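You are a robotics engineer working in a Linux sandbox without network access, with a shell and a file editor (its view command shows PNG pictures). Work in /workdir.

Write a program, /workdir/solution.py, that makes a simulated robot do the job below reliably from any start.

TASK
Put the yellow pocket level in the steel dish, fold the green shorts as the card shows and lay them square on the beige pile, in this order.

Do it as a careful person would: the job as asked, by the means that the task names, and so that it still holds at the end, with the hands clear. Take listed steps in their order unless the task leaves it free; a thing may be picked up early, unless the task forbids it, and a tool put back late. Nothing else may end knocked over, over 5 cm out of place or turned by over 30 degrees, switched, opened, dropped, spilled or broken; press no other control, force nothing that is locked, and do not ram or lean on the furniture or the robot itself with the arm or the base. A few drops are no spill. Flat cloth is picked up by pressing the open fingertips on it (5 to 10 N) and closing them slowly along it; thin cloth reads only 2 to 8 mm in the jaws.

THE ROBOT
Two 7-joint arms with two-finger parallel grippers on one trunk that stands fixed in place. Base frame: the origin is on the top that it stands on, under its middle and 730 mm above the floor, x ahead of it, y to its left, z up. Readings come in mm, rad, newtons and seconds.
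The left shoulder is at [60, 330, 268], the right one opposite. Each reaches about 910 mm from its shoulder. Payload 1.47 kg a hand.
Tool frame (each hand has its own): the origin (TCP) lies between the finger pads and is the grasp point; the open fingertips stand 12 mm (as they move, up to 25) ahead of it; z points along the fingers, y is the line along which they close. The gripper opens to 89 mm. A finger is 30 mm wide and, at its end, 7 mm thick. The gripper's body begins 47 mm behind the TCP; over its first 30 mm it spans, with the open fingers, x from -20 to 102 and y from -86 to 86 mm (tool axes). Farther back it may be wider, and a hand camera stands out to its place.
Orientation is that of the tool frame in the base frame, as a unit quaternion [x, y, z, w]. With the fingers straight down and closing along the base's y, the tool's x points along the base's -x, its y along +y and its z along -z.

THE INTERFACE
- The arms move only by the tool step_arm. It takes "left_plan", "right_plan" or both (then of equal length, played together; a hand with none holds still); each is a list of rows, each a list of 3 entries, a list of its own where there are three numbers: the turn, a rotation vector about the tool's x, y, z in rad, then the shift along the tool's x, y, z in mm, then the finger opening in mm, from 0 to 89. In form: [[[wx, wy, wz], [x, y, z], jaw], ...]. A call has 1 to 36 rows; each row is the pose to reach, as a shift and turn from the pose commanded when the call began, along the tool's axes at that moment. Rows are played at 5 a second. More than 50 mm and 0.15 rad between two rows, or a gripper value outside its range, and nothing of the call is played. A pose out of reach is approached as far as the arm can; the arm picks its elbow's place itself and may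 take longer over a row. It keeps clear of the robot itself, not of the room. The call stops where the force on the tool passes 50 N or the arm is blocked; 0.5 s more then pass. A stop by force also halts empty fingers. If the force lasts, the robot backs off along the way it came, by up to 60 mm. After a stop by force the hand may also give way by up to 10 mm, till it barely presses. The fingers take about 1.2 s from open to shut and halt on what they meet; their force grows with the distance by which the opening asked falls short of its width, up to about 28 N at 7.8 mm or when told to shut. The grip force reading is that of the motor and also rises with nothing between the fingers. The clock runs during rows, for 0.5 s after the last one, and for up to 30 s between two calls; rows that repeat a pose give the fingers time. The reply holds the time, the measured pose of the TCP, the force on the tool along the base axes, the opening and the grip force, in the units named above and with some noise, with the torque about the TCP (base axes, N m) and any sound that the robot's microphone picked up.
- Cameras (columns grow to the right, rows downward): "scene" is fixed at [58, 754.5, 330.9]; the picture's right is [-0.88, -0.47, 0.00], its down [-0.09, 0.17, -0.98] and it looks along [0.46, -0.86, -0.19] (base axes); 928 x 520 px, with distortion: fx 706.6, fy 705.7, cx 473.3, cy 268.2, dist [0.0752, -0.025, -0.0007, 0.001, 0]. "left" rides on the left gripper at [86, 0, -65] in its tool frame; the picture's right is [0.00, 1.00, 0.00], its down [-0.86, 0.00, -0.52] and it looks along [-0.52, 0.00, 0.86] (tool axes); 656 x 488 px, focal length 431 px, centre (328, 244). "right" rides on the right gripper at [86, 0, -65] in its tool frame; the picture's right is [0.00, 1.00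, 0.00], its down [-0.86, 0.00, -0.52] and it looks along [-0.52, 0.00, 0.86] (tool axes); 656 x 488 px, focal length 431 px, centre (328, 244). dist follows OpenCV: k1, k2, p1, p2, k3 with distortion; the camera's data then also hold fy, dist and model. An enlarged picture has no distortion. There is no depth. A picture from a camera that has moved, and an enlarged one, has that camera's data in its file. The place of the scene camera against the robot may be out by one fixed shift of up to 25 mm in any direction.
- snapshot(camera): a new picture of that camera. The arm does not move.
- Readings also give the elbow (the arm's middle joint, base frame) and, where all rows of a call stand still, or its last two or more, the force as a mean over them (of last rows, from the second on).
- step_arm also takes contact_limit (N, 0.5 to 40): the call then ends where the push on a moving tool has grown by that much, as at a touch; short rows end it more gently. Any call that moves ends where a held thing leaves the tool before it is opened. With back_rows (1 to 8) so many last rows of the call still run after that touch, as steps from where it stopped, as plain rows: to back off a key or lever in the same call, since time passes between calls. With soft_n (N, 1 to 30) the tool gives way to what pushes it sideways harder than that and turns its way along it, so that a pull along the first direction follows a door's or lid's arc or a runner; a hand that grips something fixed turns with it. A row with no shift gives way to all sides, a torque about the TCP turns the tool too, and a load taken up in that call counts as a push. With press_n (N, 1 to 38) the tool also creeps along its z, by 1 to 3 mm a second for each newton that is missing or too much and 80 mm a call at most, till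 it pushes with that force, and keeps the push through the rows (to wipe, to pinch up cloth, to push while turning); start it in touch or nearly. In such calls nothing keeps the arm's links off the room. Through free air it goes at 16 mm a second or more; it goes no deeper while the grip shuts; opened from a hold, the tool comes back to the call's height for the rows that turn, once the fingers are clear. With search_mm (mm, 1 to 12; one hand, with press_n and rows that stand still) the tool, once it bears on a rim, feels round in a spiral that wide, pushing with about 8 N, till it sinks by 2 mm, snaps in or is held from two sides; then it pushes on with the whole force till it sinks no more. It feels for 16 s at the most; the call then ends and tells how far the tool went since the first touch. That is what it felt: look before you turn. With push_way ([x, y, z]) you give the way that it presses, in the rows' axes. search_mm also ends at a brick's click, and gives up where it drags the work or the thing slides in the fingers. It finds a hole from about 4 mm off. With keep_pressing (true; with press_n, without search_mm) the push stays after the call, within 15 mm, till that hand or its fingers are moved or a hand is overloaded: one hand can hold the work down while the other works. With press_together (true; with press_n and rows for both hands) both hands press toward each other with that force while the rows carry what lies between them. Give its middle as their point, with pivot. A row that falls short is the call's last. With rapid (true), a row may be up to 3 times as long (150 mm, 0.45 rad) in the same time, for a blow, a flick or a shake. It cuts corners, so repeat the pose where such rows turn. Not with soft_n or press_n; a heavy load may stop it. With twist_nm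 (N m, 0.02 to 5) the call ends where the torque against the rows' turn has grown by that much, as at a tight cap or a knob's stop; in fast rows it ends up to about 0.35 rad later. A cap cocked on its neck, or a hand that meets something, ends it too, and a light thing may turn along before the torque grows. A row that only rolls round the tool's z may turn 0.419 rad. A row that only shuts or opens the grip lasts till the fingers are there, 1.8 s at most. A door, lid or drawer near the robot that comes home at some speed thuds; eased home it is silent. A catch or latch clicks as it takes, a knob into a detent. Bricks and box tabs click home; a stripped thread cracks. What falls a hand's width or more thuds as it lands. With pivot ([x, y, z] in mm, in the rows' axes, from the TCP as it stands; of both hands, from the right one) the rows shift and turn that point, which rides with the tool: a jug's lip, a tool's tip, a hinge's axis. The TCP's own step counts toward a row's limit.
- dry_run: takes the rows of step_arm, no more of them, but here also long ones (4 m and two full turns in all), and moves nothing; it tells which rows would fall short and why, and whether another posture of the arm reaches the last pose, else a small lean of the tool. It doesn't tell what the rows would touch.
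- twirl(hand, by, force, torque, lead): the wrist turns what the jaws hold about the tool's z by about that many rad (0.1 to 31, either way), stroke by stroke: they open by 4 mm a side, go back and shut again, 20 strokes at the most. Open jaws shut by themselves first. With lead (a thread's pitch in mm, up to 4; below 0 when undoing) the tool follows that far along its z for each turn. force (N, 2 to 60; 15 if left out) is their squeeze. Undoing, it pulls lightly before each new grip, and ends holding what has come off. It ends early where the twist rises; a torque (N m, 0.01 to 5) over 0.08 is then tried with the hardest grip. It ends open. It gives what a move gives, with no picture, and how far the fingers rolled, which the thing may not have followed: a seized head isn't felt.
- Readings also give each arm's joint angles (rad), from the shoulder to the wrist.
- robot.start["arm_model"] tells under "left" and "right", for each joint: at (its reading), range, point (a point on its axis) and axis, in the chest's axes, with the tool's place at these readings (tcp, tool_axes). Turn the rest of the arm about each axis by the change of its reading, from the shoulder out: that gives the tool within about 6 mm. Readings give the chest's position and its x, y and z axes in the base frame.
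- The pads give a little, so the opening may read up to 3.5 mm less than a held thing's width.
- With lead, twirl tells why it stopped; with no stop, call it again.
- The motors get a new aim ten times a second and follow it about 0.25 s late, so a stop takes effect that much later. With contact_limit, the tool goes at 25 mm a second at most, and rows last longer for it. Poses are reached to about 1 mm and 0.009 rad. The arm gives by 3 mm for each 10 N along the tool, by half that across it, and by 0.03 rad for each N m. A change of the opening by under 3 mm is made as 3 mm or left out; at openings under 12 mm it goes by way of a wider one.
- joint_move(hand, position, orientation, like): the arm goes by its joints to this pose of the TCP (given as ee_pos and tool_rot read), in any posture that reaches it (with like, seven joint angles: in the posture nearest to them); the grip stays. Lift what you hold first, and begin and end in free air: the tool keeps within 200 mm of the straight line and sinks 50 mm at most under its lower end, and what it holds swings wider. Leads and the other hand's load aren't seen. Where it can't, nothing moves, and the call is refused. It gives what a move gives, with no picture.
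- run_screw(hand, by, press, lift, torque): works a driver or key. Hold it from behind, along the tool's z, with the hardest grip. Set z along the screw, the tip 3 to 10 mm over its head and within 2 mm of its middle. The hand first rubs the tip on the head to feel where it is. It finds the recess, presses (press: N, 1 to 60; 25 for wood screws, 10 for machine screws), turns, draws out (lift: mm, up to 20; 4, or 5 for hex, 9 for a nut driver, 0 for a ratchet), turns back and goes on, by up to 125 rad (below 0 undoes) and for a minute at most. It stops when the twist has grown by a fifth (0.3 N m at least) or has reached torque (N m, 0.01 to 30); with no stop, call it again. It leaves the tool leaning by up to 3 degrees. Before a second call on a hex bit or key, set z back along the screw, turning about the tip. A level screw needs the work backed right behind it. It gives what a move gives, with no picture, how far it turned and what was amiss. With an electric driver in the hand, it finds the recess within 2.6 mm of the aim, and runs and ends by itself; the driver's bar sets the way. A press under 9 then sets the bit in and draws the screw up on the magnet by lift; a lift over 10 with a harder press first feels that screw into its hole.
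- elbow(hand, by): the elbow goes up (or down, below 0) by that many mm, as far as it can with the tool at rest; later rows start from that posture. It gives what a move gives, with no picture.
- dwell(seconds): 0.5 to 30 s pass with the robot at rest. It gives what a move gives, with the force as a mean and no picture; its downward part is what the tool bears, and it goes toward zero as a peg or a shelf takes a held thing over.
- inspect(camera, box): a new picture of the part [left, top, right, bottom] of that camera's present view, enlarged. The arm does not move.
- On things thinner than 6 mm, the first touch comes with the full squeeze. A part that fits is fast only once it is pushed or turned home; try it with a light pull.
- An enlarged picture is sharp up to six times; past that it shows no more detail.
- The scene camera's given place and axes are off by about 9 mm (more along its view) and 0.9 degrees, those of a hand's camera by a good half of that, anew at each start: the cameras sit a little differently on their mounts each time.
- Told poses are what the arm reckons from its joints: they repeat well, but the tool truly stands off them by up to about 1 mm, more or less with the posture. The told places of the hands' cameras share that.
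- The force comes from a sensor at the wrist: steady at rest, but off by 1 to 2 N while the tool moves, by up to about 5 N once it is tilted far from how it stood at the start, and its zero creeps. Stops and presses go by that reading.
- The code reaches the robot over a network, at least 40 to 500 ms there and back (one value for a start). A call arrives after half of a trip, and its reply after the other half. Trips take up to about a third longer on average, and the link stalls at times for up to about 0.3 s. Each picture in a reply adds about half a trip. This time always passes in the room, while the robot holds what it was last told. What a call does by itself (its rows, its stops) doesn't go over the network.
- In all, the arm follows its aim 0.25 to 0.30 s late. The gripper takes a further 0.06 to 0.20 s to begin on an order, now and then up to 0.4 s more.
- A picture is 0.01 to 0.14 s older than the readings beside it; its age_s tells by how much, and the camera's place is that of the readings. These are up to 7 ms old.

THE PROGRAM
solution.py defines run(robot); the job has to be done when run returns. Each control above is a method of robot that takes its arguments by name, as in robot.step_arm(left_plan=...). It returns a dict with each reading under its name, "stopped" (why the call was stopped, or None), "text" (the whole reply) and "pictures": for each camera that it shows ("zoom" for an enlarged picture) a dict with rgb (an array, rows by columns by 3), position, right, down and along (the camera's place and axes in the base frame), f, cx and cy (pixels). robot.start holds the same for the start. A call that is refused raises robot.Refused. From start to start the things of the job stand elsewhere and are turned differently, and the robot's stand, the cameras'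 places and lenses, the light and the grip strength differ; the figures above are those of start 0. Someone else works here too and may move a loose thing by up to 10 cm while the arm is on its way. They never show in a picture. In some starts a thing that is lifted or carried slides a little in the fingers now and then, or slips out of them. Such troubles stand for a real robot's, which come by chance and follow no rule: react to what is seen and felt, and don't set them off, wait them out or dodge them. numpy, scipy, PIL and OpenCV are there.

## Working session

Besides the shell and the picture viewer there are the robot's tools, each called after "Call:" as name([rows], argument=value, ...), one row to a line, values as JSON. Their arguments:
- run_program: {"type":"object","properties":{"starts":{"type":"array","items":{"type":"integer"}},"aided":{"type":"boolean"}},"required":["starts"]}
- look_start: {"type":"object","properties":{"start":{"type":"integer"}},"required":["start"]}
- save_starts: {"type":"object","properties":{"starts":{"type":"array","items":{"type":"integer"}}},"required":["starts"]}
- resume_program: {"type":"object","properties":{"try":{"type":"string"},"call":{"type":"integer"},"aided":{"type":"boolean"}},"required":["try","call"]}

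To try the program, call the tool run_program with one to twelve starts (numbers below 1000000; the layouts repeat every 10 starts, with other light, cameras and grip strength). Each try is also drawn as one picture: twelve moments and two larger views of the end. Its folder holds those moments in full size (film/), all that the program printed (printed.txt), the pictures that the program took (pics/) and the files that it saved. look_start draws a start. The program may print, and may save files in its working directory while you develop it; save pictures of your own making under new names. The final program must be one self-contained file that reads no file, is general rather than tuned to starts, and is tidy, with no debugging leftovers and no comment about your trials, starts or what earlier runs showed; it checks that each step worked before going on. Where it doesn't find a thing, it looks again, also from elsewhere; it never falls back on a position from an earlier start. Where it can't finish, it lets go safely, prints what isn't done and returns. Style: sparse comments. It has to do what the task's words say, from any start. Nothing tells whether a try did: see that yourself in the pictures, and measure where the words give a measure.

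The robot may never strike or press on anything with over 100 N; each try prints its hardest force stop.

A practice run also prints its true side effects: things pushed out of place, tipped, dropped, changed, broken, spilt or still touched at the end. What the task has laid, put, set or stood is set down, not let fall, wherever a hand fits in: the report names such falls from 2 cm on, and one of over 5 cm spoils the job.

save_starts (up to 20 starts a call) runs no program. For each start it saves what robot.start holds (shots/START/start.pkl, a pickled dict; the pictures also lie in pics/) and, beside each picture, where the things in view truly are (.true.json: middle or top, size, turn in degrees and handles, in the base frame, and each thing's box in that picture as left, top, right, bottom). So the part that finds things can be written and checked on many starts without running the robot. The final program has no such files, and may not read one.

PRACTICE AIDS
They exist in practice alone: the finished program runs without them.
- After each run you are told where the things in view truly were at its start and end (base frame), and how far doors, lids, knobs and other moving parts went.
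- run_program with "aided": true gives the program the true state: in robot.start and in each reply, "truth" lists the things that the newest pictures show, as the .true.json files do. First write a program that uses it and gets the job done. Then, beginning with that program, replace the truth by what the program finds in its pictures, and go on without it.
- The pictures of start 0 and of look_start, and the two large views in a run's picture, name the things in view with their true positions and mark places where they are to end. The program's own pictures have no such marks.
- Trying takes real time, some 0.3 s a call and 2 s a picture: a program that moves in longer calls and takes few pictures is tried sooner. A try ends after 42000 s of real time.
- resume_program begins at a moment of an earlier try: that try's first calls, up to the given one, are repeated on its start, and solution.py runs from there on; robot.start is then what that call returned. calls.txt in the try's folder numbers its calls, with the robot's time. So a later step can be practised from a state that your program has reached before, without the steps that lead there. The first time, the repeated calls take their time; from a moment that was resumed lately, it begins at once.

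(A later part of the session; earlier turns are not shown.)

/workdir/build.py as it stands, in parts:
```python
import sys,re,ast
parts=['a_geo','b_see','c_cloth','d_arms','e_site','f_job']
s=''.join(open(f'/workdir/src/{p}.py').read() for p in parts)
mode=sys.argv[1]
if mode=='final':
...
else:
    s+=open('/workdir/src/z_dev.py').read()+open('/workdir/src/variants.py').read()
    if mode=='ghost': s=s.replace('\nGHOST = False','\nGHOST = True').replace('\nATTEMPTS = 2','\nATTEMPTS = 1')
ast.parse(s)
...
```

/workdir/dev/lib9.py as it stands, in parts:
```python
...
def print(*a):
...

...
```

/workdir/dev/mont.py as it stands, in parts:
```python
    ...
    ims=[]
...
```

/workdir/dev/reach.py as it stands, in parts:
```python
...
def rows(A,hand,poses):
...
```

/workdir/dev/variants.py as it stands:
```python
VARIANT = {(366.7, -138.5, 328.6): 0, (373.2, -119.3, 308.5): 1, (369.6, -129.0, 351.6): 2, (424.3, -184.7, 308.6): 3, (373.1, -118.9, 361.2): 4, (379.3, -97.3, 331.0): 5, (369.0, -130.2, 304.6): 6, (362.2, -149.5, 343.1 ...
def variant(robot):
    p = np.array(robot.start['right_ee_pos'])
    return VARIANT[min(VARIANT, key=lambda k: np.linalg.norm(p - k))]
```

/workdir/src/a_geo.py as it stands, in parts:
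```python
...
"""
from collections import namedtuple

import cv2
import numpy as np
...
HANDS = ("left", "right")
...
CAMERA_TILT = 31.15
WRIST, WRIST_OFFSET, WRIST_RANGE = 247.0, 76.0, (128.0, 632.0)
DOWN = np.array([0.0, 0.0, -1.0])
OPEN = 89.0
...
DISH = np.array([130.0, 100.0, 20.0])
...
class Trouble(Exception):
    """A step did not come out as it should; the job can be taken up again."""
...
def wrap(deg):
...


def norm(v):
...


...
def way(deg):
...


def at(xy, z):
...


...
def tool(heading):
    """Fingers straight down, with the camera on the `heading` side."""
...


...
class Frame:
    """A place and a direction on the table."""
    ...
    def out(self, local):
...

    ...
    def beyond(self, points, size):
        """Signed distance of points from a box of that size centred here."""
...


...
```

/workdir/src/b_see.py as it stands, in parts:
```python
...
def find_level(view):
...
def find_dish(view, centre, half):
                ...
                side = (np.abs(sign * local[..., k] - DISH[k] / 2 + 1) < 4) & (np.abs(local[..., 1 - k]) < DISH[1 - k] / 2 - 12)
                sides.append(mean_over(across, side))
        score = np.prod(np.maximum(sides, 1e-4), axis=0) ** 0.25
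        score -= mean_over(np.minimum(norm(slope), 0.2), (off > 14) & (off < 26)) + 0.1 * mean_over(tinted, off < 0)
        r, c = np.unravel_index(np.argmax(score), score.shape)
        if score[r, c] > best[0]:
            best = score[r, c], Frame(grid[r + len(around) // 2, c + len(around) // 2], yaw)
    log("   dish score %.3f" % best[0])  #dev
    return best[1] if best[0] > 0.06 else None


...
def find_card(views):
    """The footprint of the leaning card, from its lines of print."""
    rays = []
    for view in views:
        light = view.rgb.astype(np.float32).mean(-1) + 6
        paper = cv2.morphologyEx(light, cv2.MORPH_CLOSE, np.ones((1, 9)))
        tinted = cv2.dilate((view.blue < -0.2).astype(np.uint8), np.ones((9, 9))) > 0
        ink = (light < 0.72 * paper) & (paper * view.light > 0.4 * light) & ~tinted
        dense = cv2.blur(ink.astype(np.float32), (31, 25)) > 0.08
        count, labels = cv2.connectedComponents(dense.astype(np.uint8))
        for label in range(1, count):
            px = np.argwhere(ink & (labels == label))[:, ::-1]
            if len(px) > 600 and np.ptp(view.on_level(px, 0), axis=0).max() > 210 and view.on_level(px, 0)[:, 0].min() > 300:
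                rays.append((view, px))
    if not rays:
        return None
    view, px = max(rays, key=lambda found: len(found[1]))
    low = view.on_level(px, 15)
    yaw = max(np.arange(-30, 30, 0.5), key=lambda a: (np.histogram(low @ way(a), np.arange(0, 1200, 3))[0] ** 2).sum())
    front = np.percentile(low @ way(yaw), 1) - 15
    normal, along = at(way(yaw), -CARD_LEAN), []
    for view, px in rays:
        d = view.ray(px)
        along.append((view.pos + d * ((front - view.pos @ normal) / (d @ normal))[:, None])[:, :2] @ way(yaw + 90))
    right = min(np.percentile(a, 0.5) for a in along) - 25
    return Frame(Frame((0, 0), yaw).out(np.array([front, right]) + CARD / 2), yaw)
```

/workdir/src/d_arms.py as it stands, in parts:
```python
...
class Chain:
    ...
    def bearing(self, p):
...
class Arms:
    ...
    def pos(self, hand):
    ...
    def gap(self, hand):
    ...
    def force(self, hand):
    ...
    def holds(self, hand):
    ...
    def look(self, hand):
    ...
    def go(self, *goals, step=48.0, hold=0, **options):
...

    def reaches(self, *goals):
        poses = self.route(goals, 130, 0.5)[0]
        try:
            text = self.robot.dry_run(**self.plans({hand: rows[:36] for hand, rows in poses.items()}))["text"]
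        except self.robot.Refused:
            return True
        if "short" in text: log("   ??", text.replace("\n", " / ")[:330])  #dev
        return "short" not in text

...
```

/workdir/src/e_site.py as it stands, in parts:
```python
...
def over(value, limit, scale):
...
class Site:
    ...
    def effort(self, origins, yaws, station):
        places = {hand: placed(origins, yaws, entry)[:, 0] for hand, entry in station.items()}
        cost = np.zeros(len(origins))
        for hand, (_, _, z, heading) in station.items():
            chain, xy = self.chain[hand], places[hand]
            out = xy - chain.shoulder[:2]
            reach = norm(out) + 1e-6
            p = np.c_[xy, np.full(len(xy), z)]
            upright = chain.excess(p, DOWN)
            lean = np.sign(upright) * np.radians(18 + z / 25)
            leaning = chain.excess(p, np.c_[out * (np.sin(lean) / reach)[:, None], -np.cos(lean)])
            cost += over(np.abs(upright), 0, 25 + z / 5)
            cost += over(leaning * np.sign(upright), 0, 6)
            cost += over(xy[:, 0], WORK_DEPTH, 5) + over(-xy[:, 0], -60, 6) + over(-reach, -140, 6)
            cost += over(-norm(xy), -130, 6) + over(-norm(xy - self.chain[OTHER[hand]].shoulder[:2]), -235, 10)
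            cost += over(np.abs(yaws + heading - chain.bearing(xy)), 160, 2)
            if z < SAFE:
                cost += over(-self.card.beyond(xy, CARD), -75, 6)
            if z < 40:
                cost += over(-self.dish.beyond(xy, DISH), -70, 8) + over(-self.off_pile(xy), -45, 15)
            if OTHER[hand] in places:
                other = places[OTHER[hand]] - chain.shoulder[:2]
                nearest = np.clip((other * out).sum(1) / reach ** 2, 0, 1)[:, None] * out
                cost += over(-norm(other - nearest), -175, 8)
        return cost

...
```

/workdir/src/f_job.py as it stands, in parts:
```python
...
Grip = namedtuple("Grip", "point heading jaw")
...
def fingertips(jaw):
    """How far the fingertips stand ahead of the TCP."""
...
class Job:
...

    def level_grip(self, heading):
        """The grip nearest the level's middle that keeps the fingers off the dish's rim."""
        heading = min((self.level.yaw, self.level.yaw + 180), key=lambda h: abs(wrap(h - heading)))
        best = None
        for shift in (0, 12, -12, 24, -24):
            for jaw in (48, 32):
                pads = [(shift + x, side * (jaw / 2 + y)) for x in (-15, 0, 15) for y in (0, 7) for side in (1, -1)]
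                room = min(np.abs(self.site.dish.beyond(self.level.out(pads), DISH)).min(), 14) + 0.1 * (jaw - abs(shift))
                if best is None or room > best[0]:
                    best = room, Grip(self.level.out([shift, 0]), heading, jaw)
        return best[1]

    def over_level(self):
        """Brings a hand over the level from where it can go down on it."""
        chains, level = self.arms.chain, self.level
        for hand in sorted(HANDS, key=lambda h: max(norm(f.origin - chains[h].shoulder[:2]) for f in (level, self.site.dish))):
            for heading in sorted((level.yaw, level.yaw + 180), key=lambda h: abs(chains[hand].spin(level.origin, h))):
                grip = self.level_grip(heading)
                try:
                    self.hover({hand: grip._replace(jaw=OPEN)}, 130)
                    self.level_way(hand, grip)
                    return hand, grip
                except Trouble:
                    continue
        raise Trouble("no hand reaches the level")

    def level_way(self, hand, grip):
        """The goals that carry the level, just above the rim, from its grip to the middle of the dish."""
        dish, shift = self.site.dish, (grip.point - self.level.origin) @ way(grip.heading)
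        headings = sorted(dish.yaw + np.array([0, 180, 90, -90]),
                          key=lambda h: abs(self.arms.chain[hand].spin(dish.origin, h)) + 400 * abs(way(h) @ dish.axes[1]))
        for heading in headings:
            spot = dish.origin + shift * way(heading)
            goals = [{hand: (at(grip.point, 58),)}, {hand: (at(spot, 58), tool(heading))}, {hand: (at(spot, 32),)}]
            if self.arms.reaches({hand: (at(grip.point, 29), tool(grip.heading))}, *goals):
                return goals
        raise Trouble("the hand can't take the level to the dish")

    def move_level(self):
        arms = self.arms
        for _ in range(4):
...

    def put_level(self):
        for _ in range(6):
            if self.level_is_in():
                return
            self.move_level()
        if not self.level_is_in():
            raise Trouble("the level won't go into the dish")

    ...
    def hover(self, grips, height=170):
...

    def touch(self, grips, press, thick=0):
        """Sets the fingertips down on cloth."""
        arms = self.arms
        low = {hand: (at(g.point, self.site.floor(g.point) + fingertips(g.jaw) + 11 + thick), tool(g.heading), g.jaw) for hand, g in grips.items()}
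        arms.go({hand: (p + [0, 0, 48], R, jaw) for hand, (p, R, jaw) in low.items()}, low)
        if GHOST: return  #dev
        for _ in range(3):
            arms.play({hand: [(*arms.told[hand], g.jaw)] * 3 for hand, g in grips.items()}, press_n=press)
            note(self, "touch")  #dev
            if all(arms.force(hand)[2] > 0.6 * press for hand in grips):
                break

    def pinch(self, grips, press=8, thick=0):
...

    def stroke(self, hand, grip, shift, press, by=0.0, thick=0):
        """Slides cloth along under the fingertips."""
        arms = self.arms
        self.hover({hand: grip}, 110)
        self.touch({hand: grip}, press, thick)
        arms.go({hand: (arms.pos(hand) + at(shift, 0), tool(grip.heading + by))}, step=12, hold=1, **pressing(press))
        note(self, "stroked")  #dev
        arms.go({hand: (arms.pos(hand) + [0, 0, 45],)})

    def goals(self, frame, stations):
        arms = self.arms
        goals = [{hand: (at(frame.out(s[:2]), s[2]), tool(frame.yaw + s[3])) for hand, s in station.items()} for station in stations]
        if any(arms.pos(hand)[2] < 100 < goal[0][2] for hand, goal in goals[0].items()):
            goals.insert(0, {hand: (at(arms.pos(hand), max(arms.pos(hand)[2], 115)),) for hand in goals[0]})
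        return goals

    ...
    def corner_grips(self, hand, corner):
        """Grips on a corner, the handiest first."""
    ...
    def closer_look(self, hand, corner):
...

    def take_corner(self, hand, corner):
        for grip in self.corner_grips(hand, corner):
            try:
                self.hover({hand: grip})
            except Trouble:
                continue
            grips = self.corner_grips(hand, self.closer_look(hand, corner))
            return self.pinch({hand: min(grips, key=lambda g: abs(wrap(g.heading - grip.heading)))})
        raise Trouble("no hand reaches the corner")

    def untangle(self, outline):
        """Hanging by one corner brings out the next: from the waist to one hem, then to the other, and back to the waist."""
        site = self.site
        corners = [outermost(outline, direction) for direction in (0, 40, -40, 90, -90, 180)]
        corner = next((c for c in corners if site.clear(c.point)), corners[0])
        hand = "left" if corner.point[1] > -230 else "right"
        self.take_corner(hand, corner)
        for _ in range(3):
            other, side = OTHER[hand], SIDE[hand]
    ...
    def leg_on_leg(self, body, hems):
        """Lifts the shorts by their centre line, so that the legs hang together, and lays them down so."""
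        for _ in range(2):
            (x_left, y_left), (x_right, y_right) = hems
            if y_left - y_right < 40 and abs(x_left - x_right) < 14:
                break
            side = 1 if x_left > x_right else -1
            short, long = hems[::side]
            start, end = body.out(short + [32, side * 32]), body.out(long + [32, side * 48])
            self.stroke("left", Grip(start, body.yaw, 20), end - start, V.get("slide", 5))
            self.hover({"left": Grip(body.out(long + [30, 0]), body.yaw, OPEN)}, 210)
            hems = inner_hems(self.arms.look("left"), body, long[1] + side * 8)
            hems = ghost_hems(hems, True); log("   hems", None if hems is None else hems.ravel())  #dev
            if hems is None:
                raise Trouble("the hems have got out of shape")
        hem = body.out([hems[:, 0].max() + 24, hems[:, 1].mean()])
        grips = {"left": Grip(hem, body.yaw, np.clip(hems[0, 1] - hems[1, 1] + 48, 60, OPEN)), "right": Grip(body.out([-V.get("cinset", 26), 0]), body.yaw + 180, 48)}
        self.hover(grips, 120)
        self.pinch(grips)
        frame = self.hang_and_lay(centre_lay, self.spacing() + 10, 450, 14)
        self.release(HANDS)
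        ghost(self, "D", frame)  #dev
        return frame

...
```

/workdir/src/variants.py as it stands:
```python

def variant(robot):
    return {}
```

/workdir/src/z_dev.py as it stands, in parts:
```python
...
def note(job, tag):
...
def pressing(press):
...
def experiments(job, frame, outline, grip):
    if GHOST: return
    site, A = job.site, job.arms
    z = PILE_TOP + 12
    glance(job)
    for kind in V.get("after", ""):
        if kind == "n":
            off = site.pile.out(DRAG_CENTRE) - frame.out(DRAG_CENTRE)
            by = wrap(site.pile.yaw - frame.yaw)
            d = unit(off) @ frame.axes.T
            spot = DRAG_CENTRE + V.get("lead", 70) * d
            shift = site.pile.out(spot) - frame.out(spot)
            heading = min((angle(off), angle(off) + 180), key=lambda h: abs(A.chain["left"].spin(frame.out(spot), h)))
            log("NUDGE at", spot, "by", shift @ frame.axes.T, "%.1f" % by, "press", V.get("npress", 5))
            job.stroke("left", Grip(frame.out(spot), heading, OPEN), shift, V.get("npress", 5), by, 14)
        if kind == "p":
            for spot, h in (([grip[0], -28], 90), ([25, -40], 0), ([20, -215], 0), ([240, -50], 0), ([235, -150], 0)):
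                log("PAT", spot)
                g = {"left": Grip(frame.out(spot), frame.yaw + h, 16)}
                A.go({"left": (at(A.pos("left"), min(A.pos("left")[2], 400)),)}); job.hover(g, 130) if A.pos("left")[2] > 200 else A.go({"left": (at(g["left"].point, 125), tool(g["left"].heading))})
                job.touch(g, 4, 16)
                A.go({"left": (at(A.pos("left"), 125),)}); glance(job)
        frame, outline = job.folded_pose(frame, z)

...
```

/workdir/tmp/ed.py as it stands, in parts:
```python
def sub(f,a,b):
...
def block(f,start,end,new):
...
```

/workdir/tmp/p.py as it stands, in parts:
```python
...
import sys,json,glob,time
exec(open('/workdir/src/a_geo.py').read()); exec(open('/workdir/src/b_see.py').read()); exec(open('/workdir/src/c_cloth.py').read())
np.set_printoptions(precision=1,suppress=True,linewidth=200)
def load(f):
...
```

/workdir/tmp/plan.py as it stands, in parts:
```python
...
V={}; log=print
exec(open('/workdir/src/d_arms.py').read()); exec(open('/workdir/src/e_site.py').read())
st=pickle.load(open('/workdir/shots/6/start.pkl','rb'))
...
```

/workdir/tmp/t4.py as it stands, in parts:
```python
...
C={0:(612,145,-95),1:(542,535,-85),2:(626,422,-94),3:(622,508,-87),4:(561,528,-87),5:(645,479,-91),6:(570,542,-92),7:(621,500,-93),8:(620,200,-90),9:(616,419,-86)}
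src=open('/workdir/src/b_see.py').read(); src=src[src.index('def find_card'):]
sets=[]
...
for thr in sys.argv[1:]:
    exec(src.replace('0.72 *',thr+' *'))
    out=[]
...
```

View /workdir/tmp/a.png

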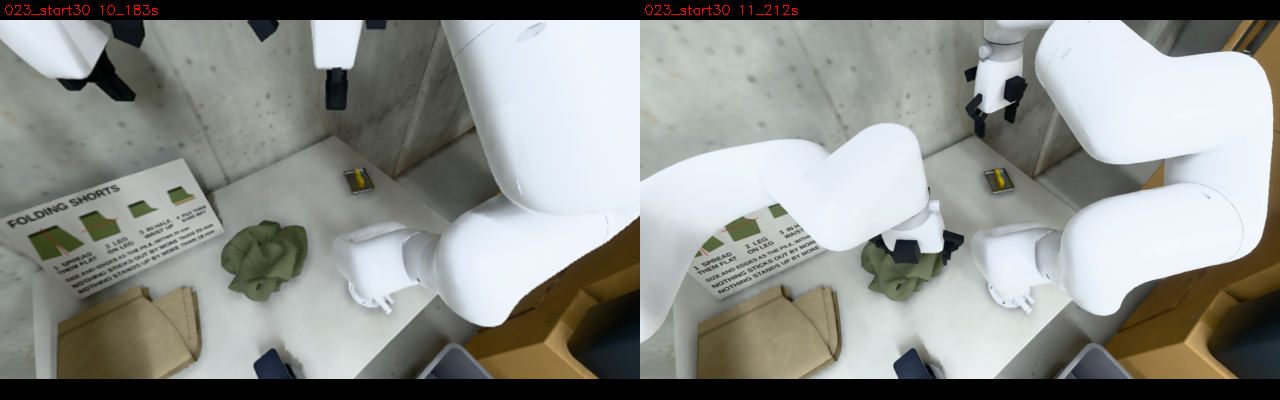

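```bash
cd /workdir; python3 - <<'E'
exec(open('/workdir/tmp/ed.py').read())
A='d_arms.py'; J='f_job.py'; B='b_see.py'
sub(B,'''        ink = (light < 0.72 * paper) & (paper * view.light > 0.4 * light) & ~tinted
''','''        white, depth = (paper * view.light > 0.4 * light) & ~tinted, 1 - light / paper
        ink = white & (depth > max(0.11, 5 * np.median(depth[white]) if white.any() else 0))
''')
sub(B,'''    return best[1] if best[0] > 0.06 else None''','''    return best[1] if best[0] > 0.07 and norm(best[1].origin) > 110 else None''')
sub('a_geo.py','(128.0, 632.0)','(142.0, 632.0)')
sub(A,'''    def reaches(self''','''    def lower(self, hand, z, limit):
        """Goes down to a height, or till something is touched."""
        free = self.force(hand)[2]
        if self.go({hand: (at(self.pos(hand), z),)}, contact_limit=limit) or self.last["stopped"]:
            return
        # Close to its own shoulder the arm only gets down in plain rows.
        while self.pos(hand)[2] > z + 1 and self.force(hand)[2] < free + limit / 2:
            if not self.go({hand: (at(self.pos(hand), max(z, self.pos(hand)[2] - 6)),)}, hold=1):
                return

    def reaches(self''')
block(J,'    def level_grip(self','    def put_level','''    def level_grip(self, heading):
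        """The grip nearest the level's middle with both fingers on its side of the dish's rim, and the height for it."""
        level, dish = self.level, self.site.dish
        heading = min((level.yaw, level.yaw + 180), key=lambda h: abs(wrap(h - heading)))
        outside = np.sign(dish.beyond(level.origin, DISH))
        best = 6.0, Grip(level.origin, heading, 44), 47.0
        for shift in (0, 12, -12, 24, -24):
            for jaw in (48, 32):
                pads = [(shift + x, side * (jaw / 2 + y)) for x in (-15, 0, 15) for y in (0, 7) for side in (1, -1)]
                room = min((outside * dish.beyond(level.out(pads), DISH)).min(), 14) + 0.1 * (jaw - abs(shift))
                if room > best[0]:
                    best = room, Grip(level.out([shift, 0]), heading, jaw), 29.0
        return best[1:]

    def level_way(self, hand, grip, z):
        """The goals that lift the level, carry it over the dish and set it down."""
        dish, shift = self.site.dish, (grip.point - self.level.origin) @ way(grip.heading)
        headings = sorted(dish.yaw + np.array([0, 180, 90, -90]),
                          key=lambda h: abs(self.arms.chain[hand].spin(dish.origin, h)) + 400 * abs(way(h) @ dish.axes[1]))
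        for heading in headings:
            spot = dish.origin + shift * way(heading)
            goals = [{hand: (at(grip.point, z + 51),)}, {hand: (at(spot, z + 51), tool(heading))}, {hand: (at(spot, z + 3),)}]
            if self.arms.reaches({hand: (at(grip.point, z), tool(grip.heading))}, *goals):
                return goals
        raise Trouble("the hand can't take the level to the dish")

    def over_level(self):
        """Brings a hand over the level from where it can take it to the dish."""
        chains, level = self.arms.chain, self.level
        for hand in sorted(HANDS, key=lambda h: max(norm(f.origin - chains[h].shoulder[:2]) for f in (level, self.site.dish))):
            for heading in sorted((level.yaw, level.yaw + 180), key=lambda h: abs(chains[hand].spin(level.origin, h))):
                grip, z = self.level_grip(heading)
                with suppress(Trouble):
                    self.hover({hand: grip._replace(jaw=OPEN)}, 130)
                    self.level_way(hand, grip, z)
                    return hand, heading
        raise Trouble("no hand reaches the level")

    def move_level(self):
        arms = self.arms
        for _ in range(4):
            hand, heading = self.over_level()
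            seen, before = find_level(arms.look(hand)), self.level
            if not seen:
                return
            self.level = seen
            if norm(seen.origin - before.origin) < 20:
                break
        grip, z = self.level_grip(heading)
        lift, across, down = self.level_way(hand, grip, z)
        if not arms.go({hand: (at(grip.point, 64), tool(grip.heading), grip.jaw)}, hold=1):
            return
        arms.lower(hand, z, 6)
        if arms.pos(hand)[2] < z + 8:
            arms.go({hand: (None, None, 0)}, hold=1)
        note(self, "level gripped")  #dev
        if 12 < arms.gap(hand) < 38 and arms.holds(hand):
            arms.go(lift, across, step=30, hold=1)
            if arms.gap(hand) > 12:
                arms.lower(hand, down[hand][0][2], 4)
            self.level = Frame(arms.pos(hand), 0)
        note(self, "level carried")  #dev
        arms.go({hand: (None, None, max(arms.gap(hand), 18) + 14)}, {hand: (arms.pos(hand) + [0, 0, 60],)})

''')
sub('a_geo.py','from collections import namedtuple\n','from collections import namedtuple\nfrom contextlib import suppress\n')
sub(J,'''    def touch(self''','''    def hover_any(self, choices, height=170):
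        """Goes to the first of several sets of grips that the hands can get to."""
        for grips in choices:
            with suppress(Trouble):
                self.hover(grips, height)
                return grips
        raise Trouble("the hands can't get to their grips")

    def touch(self''')
block(J,'    def take_corner','    def untangle','''    def take_corner(self, hand, corner):
        heading = self.hover_any({hand: grip} for grip in self.corner_grips(hand, corner))[hand].heading
        grips = self.corner_grips(hand, self.closer_look(hand, corner))
        self.pinch({hand: min(grips, key=lambda grip: abs(wrap(grip.heading - heading)))})

''')
block(J,'    def stroke(self','    def goals(self','''    def handiest(self, grip):
        """A grip for either hand and either way round, the easiest first."""
        choices = [(hand, grip._replace(heading=grip.heading + flip)) for hand in HANDS for flip in (0, 180)]
        return [{hand: g} for hand, g in sorted(choices, key=lambda c: self.site.effort(grip.point[None], np.zeros(1), {c[0]: (0, 0, 50, c[1].heading)})[0]
                                                + abs(self.arms.chain[c[0]].spin(grip.point, c[1].heading)) / 200)]

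    def stroke(self, grip, shift, press, by=0.0, thick=0):
        """Slides cloth along under the fingertips."""
        arms = self.arms
        (hand, grip), = self.hover_any(self.handiest(grip), 120).items()
        self.touch({hand: grip}, press, thick)
        arms.go({hand: (arms.pos(hand) + at(shift, 0), tool(grip.heading + by))}, step=12, hold=1, **pressing(press))
        note(self, "stroked")  #dev
        arms.go({hand: (arms.pos(hand) + [0, 0, 45],)})

''')
sub(J,'self.stroke("left", Grip(start','self.stroke(Grip(start')
sub('z_dev.py','job.stroke("left", Grip(','job.stroke(Grip(')
sub('e_site.py','''over(np.abs(yaws + heading - chain.bearing(xy)), 160, 2)''','''over(np.abs(wrap(yaws + heading - chain.bearing(xy)) if len(origins) == 1 else yaws + heading - chain.bearing(xy)), 160, 2)''')
E
python3 - <<'E'
exec(open('/workdir/tmp/ed.py').read())
sub('e_site.py','''over(np.abs(wrap(yaws + heading - chain.bearing(xy)) if len(origins) == 1 else yaws + heading - chain.bearing(xy)), 160, 2)''','''over(np.abs(yaws + heading - chain.bearing(xy)), 160, 2)''')
block('f_job.py','    def handiest','    def stroke','''    def handiest(self, grip):
        """A grip for either hand and either way round, the easiest first."""
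        choices = []
        for hand in HANDS:
            chain = self.arms.chain[hand]
            for spin in (chain.spin(grip.point, grip.heading + flip) for flip in (0, 180)):
                heading = chain.bearing(grip.point) + spin
                effort = self.site.effort(grip.point[None], np.zeros(1), {hand: (0, 0, 50, heading)})[0]
                choices.append((effort + abs(spin) / 200, {hand: grip._replace(heading=heading)}))
        return [grips for _, grips in sorted(choices, key=lambda choice: choice[0])]

''')
E
sed -i "s/exec(src.replace('0.72 \*',thr+' \*'))/exec(src.replace('0.11,',thr+','))/" tmp/t4.py; python3 tmp/t4.py 0.11; python3 - <<'E'
exec(open('/workdir/tmp/p.py').read())
o=[]
for d in sorted(glob.glob('/workdir/runs/02[03]_start*')):
    v=load([f for f in sorted(glob.glob(d+'/pics/0[01]*left.png')) if '000_' not in f][0])
    light=v.rgb.astype(np.float32).mean(-1)+6; paper=cv2.morphologyEx(light,cv2.MORPH_CLOSE,np.ones((1,9))); w=(paper*v.light>0.4*light)&(v.blue>-0.2)
    o.append('%.3f'%np.median((1-light/paper)[w]))
print(*o)
E
python3 build.py ghost
```

```text
0.11 20:-5,-13,0 21:5,-20,0 22:-10,-19,0 23:3,-28,0 24:-2,-15,0 25:-8,-9,0 26:-3,-11,0 27:0,-3,0 28:-3,-8,0 29:-7,-36,0 28:-3,-8,0 29:-7,-35,0 30:-15,-4,0 31:2,-14,0 32:3,-15,0 33:-15,-4,0 34:-5,-11,0 35:-6,-40,0 36:-7,-13,0 37:6,29,0 38:3,-2,0 39:-3,-28,0
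0.003 0.004 0.005 0.000 0.007 0.004 0.002 0.002 0.000 0.002 0.000 0.002 0.005 0.007 0.006 0.002 0.005 0.002 0.002 0.000 0.000 0.008
ok 1437
```

```bash
cd /workdir; sed -i 's/max(0.11, 5 \* np.median/max(0.1, 6 * np.median/' src/b_see.py; python3 build.py ghost
```

```text
ok 1437
```

Call:
run_program(starts=[30,31,34,36,37,38,39,28,40,41,48,49], aided=true)

```text
start 30: the program ran to its end; ended at 327 s after 161 calls; force stops 0; side effects: none; picture: runs/024_start30/film.png
truly, at the start (base frame, mm): yellow pocket level middle [279.0, -401.0, 16.0], turned 145.0 degrees; steel dish top [407.0, -601.0, 4.0], turned -113.0 degrees; green work shorts middle [326.0, -117.0, 27.0], its own corners (two of the hem, then the upper outer ends) [[300.0, -87.0, 1.0], [252.0, -182.0, 1.0], [446.0, -187.0, 2.0], [377.0, -58.0, 1.0]], the middle of its top edge [436.0, -36.0, 1.0], 24% lying open; folding card middle [612.0, 145.0, 130.0], turned -95.0 degrees; folded beige shorts middle [345.0, 255.0, 24.0], turned -95.0 degrees; folded beige shorts middle [325.0, 249.0, 8.0], turned -97.0 degrees
truly, at the end (base frame, mm): yellow pocket level middle [408.0, -608.0, 20.0], turned 155.0 degrees; steel dish top [407.0, -601.0, 4.0], turned -113.0 degrees; green work shorts middle [326.0, -117.0, 27.0], its own corners (two of the hem, then the upper outer ends) [[300.0, -87.0, 1.0], [252.0, -182.0, 1.0], [446.0, -187.0, 2.0], [377.0, -58.0, 1.0]], the middle of its top edge [436.0, -36.0, 1.0], 24% lying open; steel dish middle [407.0, -601.0, 10.0], turned -113.0 degrees; folded beige shorts middle [345.0, 255.0, 24.0], turned -95.0 degrees; folded beige shorts middle [325.0, 249.0, 8.0], turned -97.0 degrees

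start 31: the program ran to its end; ended at 320 s after 161 calls; force stops 0; side effects: none; picture: runs/024_start31/film.png
truly, at the start (base frame, mm): yellow pocket level middle [373.0, -72.0, 16.0], turned -42.0 degrees; steel dish top [140.0, -160.0, 4.0], turned -80.0 degrees; green work shorts middle [303.0, 218.0, 27.0], its own corners (two of the hem, then the upper outer ends) [[271.0, 243.0, 1.0], [242.0, 140.0, 1.0], [433.0, 172.0, 2.0], [341.0, 286.0, 1.0]], the middle of its top edge [395.0, 318.0, 1.0], 24% lying open; folding card middle [542.0, 535.0, 130.0], turned -85.0 degrees; steel dish middle [140.0, -160.0, 10.0], turned -80.0 degrees
truly, at the end (base frame, mm): yellow pocket level middle [152.0, -163.0, 20.0], turned 10.0 degrees; steel dish top [140.0, -160.0, 4.0], turned -80.0 degrees; green work shorts middle [303.0, 218.0, 27.0], its own corners (two of the hem, then the upper outer ends) [[271.0, 243.0, 1.0], [242.0, 140.0, 1.0], [433.0, 172.0, 2.0], [341.0, 286.0, 1.0]], the middle of its top edge [395.0, 318.0, 1.0], 24% lying open; steel dish middle [140.0, -160.0, 10.0], turned -80.0 degrees; folding card middle [542.0, 535.0, 130.0], turned -85.0 degrees; folded beige shorts middle [227.0, 604.0, 24.0], turned -95.0 degrees; folded beige shorts middle [207.0, 599.0, 8.0], turned -98.0 degrees

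start 34: the program ran to its end; ended at 125 s after 86 calls; force stops 1, the hardest at 65 N; side effects: none; picture: runs/024_start34/film.png
truly, at the start (base frame, mm): yellow pocket level middle [241.0, -124.0, 16.0], turned 55.0 degrees; steel dish top [386.0, -208.0, 4.0], turned -106.0 degrees; green work shorts middle [293.0, 217.0, 27.0], its own corners (two of the hem, then the upper outer ends) [[263.0, 243.0, 1.0], [228.0, 143.0, 1.0], [420.0, 162.0, 2.0], [336.0, 282.0, 1.0]], the middle of its top edge [391.0, 311.0, 1.0], 24% lying open; steel dish middle [386.0, -208.0, 10.0], turned -106.0 degrees
truly, at the end (base frame, mm): yellow pocket level middle [397.0, -216.0, 20.0], turned -15.0 degrees; steel dish top [386.0, -208.0, 4.0], turned -106.0 degrees; green work shorts middle [293.0, 217.0, 27.0], its own corners (two of the hem, then the upper outer ends) [[263.0, 243.0, 1.0], [228.0, 143.0, 1.0], [420.0, 162.0, 2.0], [336.0, 282.0, 1.0]], the middle of its top edge [391.0, 311.0, 1.0], 24% lying open
Starting the shorts over: a hand can't get to its place
Not done: the shorts are not folded neatly on the pile

start 36: the program ran to its end; ended at 279 s after 161 calls; force stops 0; side effects: none; picture: runs/024_start36/film.png
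truly, at the start (base frame, mm): yellow pocket level middle [276.0, -66.0, 16.0], turned -144.0 degrees; steel dish top [323.0, -267.0, 4.0], turned -109.0 degrees; green work shorts middle [302.0, 158.0, 27.0], its own corners (two of the hem, then the upper outer ends) [[271.0, 183.0, 1.0], [240.0, 81.0, 1.0], [432.0, 109.0, 2.0], [342.0, 224.0, 1.0]], the middle of its top edge [396.0, 256.0, 1.0], 24% lying open; steel dish middle [323.0, -267.0, 10.0], turned -109.0 degrees
truly, at the end (base frame, mm): yellow pocket level middle [327.0, -275.0, 20.0], turned 160.0 degrees; steel dish top [323.0, -267.0, 4.0], turned -109.0 degrees; green work shorts middle [302.0, 158.0, 27.0], its own corners (two of the hem, then the upper outer ends) [[271.0, 183.0, 1.0], [240.0, 81.0, 1.0], [432.0, 109.0, 2.0], [342.0, 224.0, 1.0]], the middle of its top edge [396.0, 256.0, 1.0], 24% lying open; steel dish middle [323.0, -267.0, 10.0], turned -109.0 degrees; folding card middle [570.0, 542.0, 130.0], turned -92.0 degrees; folded beige shorts middle [182.0, 597.0, 24.0], turned -98.0 degrees; folded beige shorts middle [165.0, 594.0, 8.0], turned -101.0 degrees

start 37: the program ran to its end; ended at 296 s after 161 calls; force stops 0; side effects: none; picture: runs/024_start37/film.png
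truly, at the start (base frame, mm): yellow pocket level middle [198.0, -185.0, 16.0], turned -168.0 degrees; steel dish top [331.0, -230.0, 4.0], turned -153.0 degrees; green work shorts middle [361.0, 179.0, 27.0], its own corners (two of the hem, then the upper outer ends) [[331.0, 205.0, 1.0], [298.0, 104.0, 1.0], [490.0, 128.0, 2.0], [403.0, 245.0, 1.0]], the middle of its top edge [457.0, 275.0, 1.0], 24% lying open; steel dish middle [331.0, -230.0, 10.0], turned -153.0 degrees
truly, at the end (base frame, mm): yellow pocket level middle [343.0, -241.0, 20.0], turned 115.0 degrees; steel dish top [331.0, -230.0, 4.0], turned -153.0 degrees; green work shorts middle [361.0, 179.0, 27.0], its own corners (two of the hem, then the upper outer ends) [[331.0, 205.0, 1.0], [298.0, 104.0, 1.0], [490.0, 128.0, 2.0], [403.0, 245.0, 1.0]], the middle of its top edge [457.0, 275.0, 1.0], 24% lying open; steel dish middle [331.0, -230.0, 10.0], turned -153.0 degrees; folded beige shorts middle [310.0, 507.0, 24.0], turned -94.0 degrees; folded beige shorts middle [289.0, 501.0, 8.0], turned -97.0 degrees

start 38: the program ran to its end; ended at 299 s after 175 calls; force stops 0; side effects: none; picture: runs/024_start38/film.png
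truly, at the start (base frame, mm): yellow pocket level middle [147.0, -170.0, 16.0], turned -135.0 degrees; steel dish top [400.0, -306.0, 4.0], turned -91.0 degrees; green work shorts middle [338.0, -16.0, 27.0], its own corners (two of the hem, then the upper outer ends) [[306.0, 8.0, 1.0], [281.0, -96.0, 1.0], [470.0, -57.0, 2.0], [374.0, 53.0, 1.0]], the middle of its top edge [426.0, 88.0, 1.0], 24% lying open; steel dish middle [400.0, -306.0, 10.0], turned -91.0 degrees; folding card middle [620.0, 200.0, 130.0], turned -90.0 degrees
truly, at the end (base frame, mm): yellow pocket level middle [397.0, -314.0, 13.0], turned -180.0 degrees; steel dish top [400.0, -306.0, 4.0], turned -91.0 degrees; green work shorts middle [338.0, -16.0, 27.0], its own corners (two of the hem, then the upper outer ends) [[306.0, 8.0, 1.0], [281.0, -96.0, 1.0], [470.0, -57.0, 2.0], [374.0, 53.0, 1.0]], the middle of its top edge [426.0, 88.0, 1.0], 24% lying open; steel dish middle [400.0, -306.0, 10.0], turned -91.0 degrees; folded beige shorts middle [369.0, 318.0, 24.0], turned -90.0 degrees; folded beige shorts middle [350.0, 304.0, 8.0], turned -93.0 degrees

start 39: the program ran to its end; ended at 296 s after 158 calls; force stops 0; side effects: none; picture: runs/024_start39/film.png
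truly, at the start (base frame, mm): yellow pocket level middle [61.0, -172.0, 16.0], turned 145.0 degrees; steel dish top [313.0, -265.0, 4.0], turned -80.0 degrees; green work shorts middle [316.0, 119.0, 27.0], its own corners (two of the hem, then the upper outer ends) [[280.0, 135.0, 1.0], [277.0, 29.0, 1.0], [454.0, 106.0, 2.0], [337.0, 194.0, 1.0]], the middle of its top edge [381.0, 239.0, 1.0], 24% lying open; steel dish middle [313.0, -265.0, 10.0], turned -80.0 degrees
truly, at the end (base frame, mm): yellow pocket level middle [329.0, -273.0, 20.0], turned 10.0 degrees; steel dish top [313.0, -265.0, 4.0], turned -80.0 degrees; green work shorts middle [316.0, 119.0, 27.0], its own corners (two of the hem, then the upper outer ends) [[280.0, 135.0, 1.0], [277.0, 29.0, 1.0], [454.0, 106.0, 2.0], [337.0, 194.0, 1.0]], the middle of its top edge [381.0, 239.0, 1.0], 24% lying open; steel dish middle [313.0, -265.0, 10.0], turned -80.0 degrees; folded beige shorts middle [306.0, 510.0, 24.0], turned -81.0 degrees; folded beige shorts middle [291.0, 500.0, 8.0], turned -83.0 degrees; folding card middle [616.0, 419.0, 130.0], turned -86.0 degrees

start 28: the program ran to its end; ended at 303 s after 176 calls; force stops 0; side effects: none; picture: runs/024_start28/film.png
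truly, at the start (base frame, mm): yellow pocket level middle [147.0, -170.0, 16.0], turned -135.0 degrees; steel dish top [400.0, -306.0, 4.0], turned -91.0 degrees; green work shorts middle [338.0, -16.0, 27.0], its own corners (two of the hem, then the upper outer ends) [[306.0, 8.0, 1.0], [281.0, -96.0, 1.0], [470.0, -57.0, 2.0], [374.0, 53.0, 1.0]], the middle of its top edge [426.0, 88.0, 1.0], 24% lying open; steel dish middle [400.0, -306.0, 10.0], turned -91.0 degrees; folding card middle [620.0, 200.0, 130.0], turned -90.0 degrees; folded beige shorts middle [369.0, 318.0, 24.0], turned -90.0 degrees
truly, at the end (base frame, mm): yellow pocket level middle [409.0, -306.0, 20.0], turned -180.0 degrees; steel dish top [400.0, -306.0, 4.0], turned -91.0 degrees; green work shorts middle [338.0, -16.0, 27.0], its own corners (two of the hem, then the upper outer ends) [[306.0, 8.0, 1.0], [281.0, -96.0, 1.0], [470.0, -57.0, 2.0], [374.0, 53.0, 1.0]], the middle of its top edge [426.0, 88.0, 1.0], 24% lying open; steel dish middle [400.0, -306.0, 10.0], turned -91.0 degrees; folded beige shorts middle [369.0, 318.0, 24.0], turned -90.0 degrees; folded beige shorts middle [350.0, 305.0, 8.0], turned -93.0 degrees

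start 40: the program ran to its end; ended at 287 s after 160 calls; force stops 0; side effects: none; picture: runs/024_start40/film.png
truly, at the start (base frame, mm): yellow pocket level middle [279.0, -401.0, 16.0], turned 145.0 degrees; steel dish top [407.0, -601.0, 4.0], turned -113.0 degrees; green work shorts middle [326.0, -117.0, 27.0], its own corners (two of the hem, then the upper outer ends) [[300.0, -87.0, 1.0], [252.0, -182.0, 1.0], [446.0, -187.0, 2.0], [377.0, -58.0, 1.0]], the middle of its top edge [436.0, -36.0, 1.0], 24% lying open; folding card middle [612.0, 145.0, 130.0], turned -95.0 degrees; folded beige shorts middle [345.0, 255.0, 24.0], turned -95.0 degrees
truly, at the end (base frame, mm): yellow pocket level middle [416.0, -606.0, 20.0], turned 155.0 degrees; steel dish top [407.0, -601.0, 4.0], turned -113.0 degrees; green work shorts middle [326.0, -117.0, 27.0], its own corners (two of the hem, then the upper outer ends) [[300.0, -87.0, 1.0], [252.0, -182.0, 1.0], [446.0, -187.0, 2.0], [377.0, -58.0, 1.0]], the middle of its top edge [436.0, -36.0, 1.0], 24% lying open; steel dish middle [407.0, -601.0, 10.0], turned -113.0 degrees; folded beige shorts middle [345.0, 255.0, 24.0], turned -95.0 degrees; folded beige shorts middle [325.0, 249.0, 8.0], turned -97.0 degrees

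start 41: the program ran to its end; ended at 346 s after 162 calls; force stops 0; side effects: none; picture: runs/024_start41/film.png
truly, at the start (base frame, mm): yellow pocket level middle [373.0, -72.0, 16.0], turned -42.0 degrees; steel dish top [140.0, -160.0, 4.0], turned -80.0 degrees; green work shorts middle [303.0, 218.0, 27.0], its own corners (two of the hem, then the upper outer ends) [[271.0, 243.0, 1.0], [242.0, 140.0, 1.0], [433.0, 172.0, 2.0], [341.0, 286.0, 1.0]], the middle of its top edge [395.0, 318.0, 1.0], 24% lying open; folding card middle [542.0, 535.0, 130.0], turned -85.0 degrees; steel dish middle [140.0, -160.0, 10.0], turned -80.0 degrees; folded beige shorts middle [227.0, 604.0, 24.0], turned -95.0 degrees; folded beige shorts middle [207.0, 599.0, 8.0], turned -98.0 degrees
truly, at the end (base frame, mm): yellow pocket level middle [143.0, -171.0, 20.0], turned 11.0 degrees; steel dish top [140.0, -160.0, 4.0], turned -80.0 degrees; green work shorts middle [303.0, 218.0, 27.0], its own corners (two of the hem, then the upper outer ends) [[271.0, 243.0, 1.0], [242.0, 140.0, 1.0], [433.0, 172.0, 2.0], [341.0, 286.0, 1.0]], the middle of its top edge [395.0, 318.0, 1.0], 24% lying open; steel dish middle [140.0, -160.0, 10.0], turned -80.0 degrees; folding card middle [542.0, 535.0, 130.0], turned -85.0 degrees; folded beige shorts middle [227.0, 604.0, 24.0], turned -95.0 degrees; folded beige shorts middle [207.0, 599.0, 8.0], turned -98.0 degrees

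start 48: the program ran to its end; ended at 297 s after 162 calls; force stops 0; side effects: none; picture: runs/024_start48/film.png
truly, at the start (base frame, mm): yellow pocket level middle [147.0, -170.0, 16.0], turned -135.0 degrees; steel dish top [400.0, -306.0, 4.0], turned -91.0 degrees; green work shorts middle [338.0, -16.0, 27.0], its own corners (two of the hem, then the upper outer ends) [[306.0, 8.0, 1.0], [281.0, -96.0, 1.0], [470.0, -57.0, 2.0], [374.0, 53.0, 1.0]], the middle of its top edge [426.0, 88.0, 1.0], 24% lying open; folding card middle [620.0, 200.0, 130.0], turned -90.0 degrees; steel dish middle [400.0, -306.0, 10.0], turned -91.0 degrees; folded beige shorts middle [369.0, 318.0, 24.0], turned -90.0 degrees; folded beige shorts middle [350.0, 304.0, 8.0], turned -93.0 degrees
truly, at the end (base frame, mm): yellow pocket level middle [406.0, -312.0, 20.0], turned 180.0 degrees; steel dish top [400.0, -306.0, 4.0], turned -91.0 degrees; green work shorts middle [338.0, -16.0, 27.0], its own corners (two of the hem, then the upper outer ends) [[306.0, 8.0, 1.0], [281.0, -96.0, 1.0], [470.0, -57.0, 2.0], [374.0, 53.0, 1.0]], the middle of its top edge [426.0, 88.0, 1.0], 24% lying open; steel dish middle [400.0, -306.0, 10.0], turned -91.0 degrees; folded beige shorts middle [369.0, 318.0, 24.0], turned -90.0 degrees; folded beige shorts middle [350.0, 304.0, 8.0], turned -93.0 degrees

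start 49: the program ran to its end; ended at 293 s after 158 calls; force stops 0; side effects: none; picture: runs/024_start49/film.png
truly, at the start (base frame, mm): yellow pocket level middle [61.0, -172.0, 16.0], turned 145.0 degrees; steel dish top [313.0, -265.0, 4.0], turned -80.0 degrees; green work shorts middle [316.0, 119.0, 27.0], its own corners (two of the hem, then the upper outer ends) [[280.0, 135.0, 1.0], [277.0, 29.0, 1.0], [454.0, 106.0, 2.0], [337.0, 194.0, 1.0]], the middle of its top edge [381.0, 239.0, 1.0], 24% lying open; steel dish middle [313.0, -265.0, 10.0], turned -80.0 degrees
truly, at the end (base frame, mm): yellow pocket level middle [322.0, -272.0, 20.0], turned 12.0 degrees; steel dish top [313.0, -265.0, 4.0], turned -80.0 degrees; green work shorts middle [316.0, 119.0, 27.0], its own corners (two of the hem, then the upper outer ends) [[280.0, 135.0, 1.0], [277.0, 29.0, 1.0], [454.0, 106.0, 2.0], [337.0, 194.0, 1.0]], the middle of its top edge [381.0, 239.0, 1.0], 24% lying open; steel dish middle [313.0, -265.0, 10.0], turned -80.0 degrees; folded beige shorts middle [306.0, 510.0, 24.0], turned -81.0 degrees; folded beige shorts middle [291.0, 500.0, 8.0], turned -83.0 degrees; folding card middle [616.0, 419.0, 130.0], turned -86.0 degrees
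```

```bash
cd /workdir; grep -A12 "== k02T" runs/024_start34/log.txt | cut -c1-330; tail -12 runs/024_start34/log.txt | cut -c1-330; for s in 38 28 30 40 48; do echo "=== $s"; grep -E "!!|\?\?|place|TROUBLE|level (g|c)" runs/024_start$s/log.txt | cut -c1-200 ; done; python3 dev/mont.py 2 640 runs/024_start34/film/1[01]*.png
```

```text
   q ('l', [116, 60, -107, 133, 57, 81, -154])
   place [290. 270.] 0 cost 0.1
   carried t=112.9 real=335 | l [288, 600, 299] g0.0 F[-0.2, -0.2, 0.4]
   !! refused it found no way there; nothing moved
   !! refused it found no way there; nothing moved
   !! None right hand out of reach, approached as far as the arm can: row 13 (row 13: the arm would meet the robot's body; short by 9.0 mm and 0.0 rad)
TROUBLE a hand can't get to its place
   place [560. -90.] -8 cost 2.4
   !! stopped in row 9 (right hand): the force on the tool passed its limit at 65 N (the readings are from after the stop) (hand on the other arm); the commanded pose is now the measured one left hand out of reach, approached as far as the arm can: row 8 (row 8: the arm would meet the other arm; short by 7.0 mm and 0.0 rad)
   !! None left hand out of reach, approached as far as the arm can: row 3 (row 3: the arm would meet the other arm; short by 33.0 mm and 0.017 rad)
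   !! None left hand out of reach, approached as far as the arm can: row 1 (row 1: the arm would meet the other arm; short by 1.0 mm and 0.087 rad)
END the shorts are not folded neatly on the pile
=== 38
   level gripped t=46.8 real=160 | r [146, -168, 29] g17.9 F[0.1, 0.0, 0.5]
   !! stopped in row 6 (right hand): the held thing left the tool; the commanded pose is now the measured one
   level carried t=48.5 real=166 | r [236, -219, 80] g0.0 F[0.3, 0.5, 0.1]
   level gripped t=62.5 real=206 | r [187, -204, 30] g31.1 F[0.1, 0.3, 2.0]
   !! stopped in row 1 (right hand): the force on the tool changed by as much as was asked; the commanded pose now lies on the row's line, as far along as the tool got
   level carried t=69.1 real=229 | r [404, -313, 34] g31.1 F[-0.4, 0.0, -0.3]
   place [215.  30.] -8 cost 0.5
   place [515. -15.] 16 cost 1.9
   place [20. 15.] -8 cost 4.2
   place [ 530. -285.] -32 cost 49.9
   place [455. -45.] -48 cost 29.0
   place [162.3 100.8] 6 cost 2.0
=== 28
   level gripped t=49.5 real=166 | r [139, -175, 29] g0.0 F[0.0, -0.2, 0.2]
   level carried t=49.5 real=166 | r [139, -175, 29] g0.0 F[0.0, -0.2, 0.2]
   level gripped t=67.1 real=214 | r [90, -106, 30] g18.0 F[0.1, -0.2, 0.2]
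   !! stopped in row 1 (right hand): the force on the tool changed by as much as was asked; the commanded pose now lies on the row's line, as far along as the tool got
   level carried t=73.9 real=240 | r [400, -306, 33] g18.0 F[0.6, 0.0, 0.7]
   place [215.  30.] -8 cost 0.5
   place [515. -15.] 16 cost 1.8
   place [ 35. -30.] 0 cost 4.5
   place [ 530. -270.] -32 cost 48.7
   place [455. -45.] -48 cost 28.4
   place [152.3 100.3] 5 cost 2.0
=== 30
   level gripped t=52.0 real=167 | r [277, -399, 29] g18.1 F[-0.1, 0.3, 0.3]
   !! stopped in row 1 (right hand): the force on the tool changed by as much as was asked; the commanded pose now lies on the row's line, as far along as the tool got
   level carried t=58.5 real=197 | r [406, -607, 33] g18.1 F[-0.4, 0.3, 1.6]
   place [245. -30.] -8 cost 0.9
   place [ 530. -390.] -8 cost 4.0
   place [  95. -300.] 0 cost 1.2
   place [ 500. -330.] -40 cost 34.8
   place [455. -60.] -48 cost 45.8
   place [106.6  94.3] -10 cost 3.3
=== 40
   level gripped t=45.0 real=156 | r [278, -394, 29] g18.1 F[-0.2, -0.1, 0.0]
   !! stopped in row 1 (right hand): the force on the tool changed by as much as was asked; the commanded pose now lies on the row's line, as far along as the tool got
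   level carried t=51.0 real=179 | r [412, -604, 33] g18.1 F[0.0, 0.0, 0.4]
   place [245. -45.] 0 cost 1.0
   place [ 515. -435.] -16 cost 4.1
   place [  95. -300.] 0 cost 1.5
   place [ 470. -345.] -48 cost 37.4
   place [455. -60.] -48 cost 46.0
   place [107.3  83.5] -10 cost 3.3
=== 48
   level gripped t=50.4 real=169 | r [144, -171, 29] g17.9 F[0.1, -0.5, 2.1]
   !! stopped in row 1 (right hand): the force on the tool changed by as much as was asked; the commanded pose now lies on the row's line, as far along as the tool got
   level carried t=56.6 real=196 | r [404, -312, 38] g17.9 F[0.5, 0.1, 1.0]
   place [215.  30.] -8 cost 0.5
   place [515.   0.] 16 cost 3.2
   place [ 20. -15.] 0 cost 4.6
   place [ 530. -285.] -32 cost 50.0
   place [455. -45.] -48 cost 29.1
   place [147.9 106.8] 6 cost 2.2
```

View /workdir/tmp/a.png

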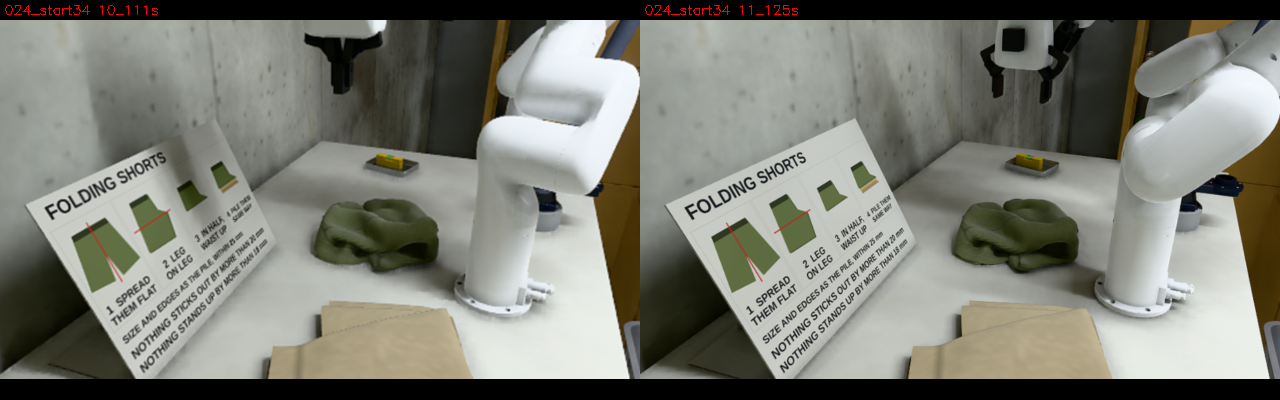

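```bash
cd /workdir; grep -B12 -A2 "116, 60" runs/024_start34/log.txt | cut -c1-200; cat runs/024_start34/calls.txt | sed -n '55,80p' | tr '\n' ';'; echo; for s in 30 31 36 37 38 39 40 41 48 49 28; do grep "   q" runs/024_start$s/log.txt | python3 -c "
import sys,re
o=[]
for n,l in enumerate(sys.stdin):
    for h,q in re.findall(r\"\('(.)', (\[.*?\])\)\",l):
        q=eval(q)
        if abs(q[2])>25 or abs(q[6])>150: o.append('%d%s%s'%(n,h,q))
print($s,n,*o)" | tr -d ',' | cut -c1-400; done
```

```text
   q ('r', [38, -31, 1, 163, 1, 48, -32])
   level gripped t=76.6 real=231 | r [279, -156, 28] g18.0 F[0.1, -0.2, -0.1]
   level carried t=82.8 real=256 | r [397, -215, 32] g18.0 F[0.6, 0.6, 2.4]
   q ('r', [33, -55, -1, 146, -19, 63, 37])
   dish score 0.139
level (397,-217,165.4) dish (396,-218,165.0) [-33.5 -32.5]
      T yellow pocke centre=[397,-216,20] yaw=-15
      T steel dish top=[386,-208,4] yaw=-106
      T steel dish centre=[386,-208,10] yaw=-106
   q ('l', [55, -45, 2, 102, -25, 103, 47])
== k01A t=92.4 real=284 area 56767
      T green work s centre=[293,217,27] own_corners=[[263,243,1],[228,143,1],[420,162,2],[336,282,1]] top_z=97 lies_open=0.24
   q ('l', [116, 60, -107, 133, 57, 81, -154])
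   place [290. 270.] 0 cost 0.1
   carried t=112.9 real=335 | l [288, 600, 299] g0.0 F[-0.2, -0.2, 0.4]
55 71.3 s dry_run;56 71.4 s snapshot;57 71.5 s dry_run;58 72.8 s step_arm;59 74.8 s step_arm;60 76.6 s step_arm;61 80.2 s step_arm;62 82.8 s step_arm;63 84.5 s step_arm;64 85.9 s step_arm;65 87.3 s joint_move;66 87.4 s snapshot;67 89.8 s joint_move;68 92.4 s joint_move;69 92.5 s snapshot;70 97.3 s joint_move;71 98.5 s step_arm;72 98.6 s dry_run;73 98.7 s snapshot;74 99.8 s step_arm;75 103.0 s step_arm;76 103.2 s dry_run;77 111.0 s step_arm;78 112.9 s step_arm;79 116.3 s step_arm;80 118.9 s step_arm;
30 29
31 28
36 28
37 28
38 31
39 28
40 29
41 28
48 29
49 28
28 32
```

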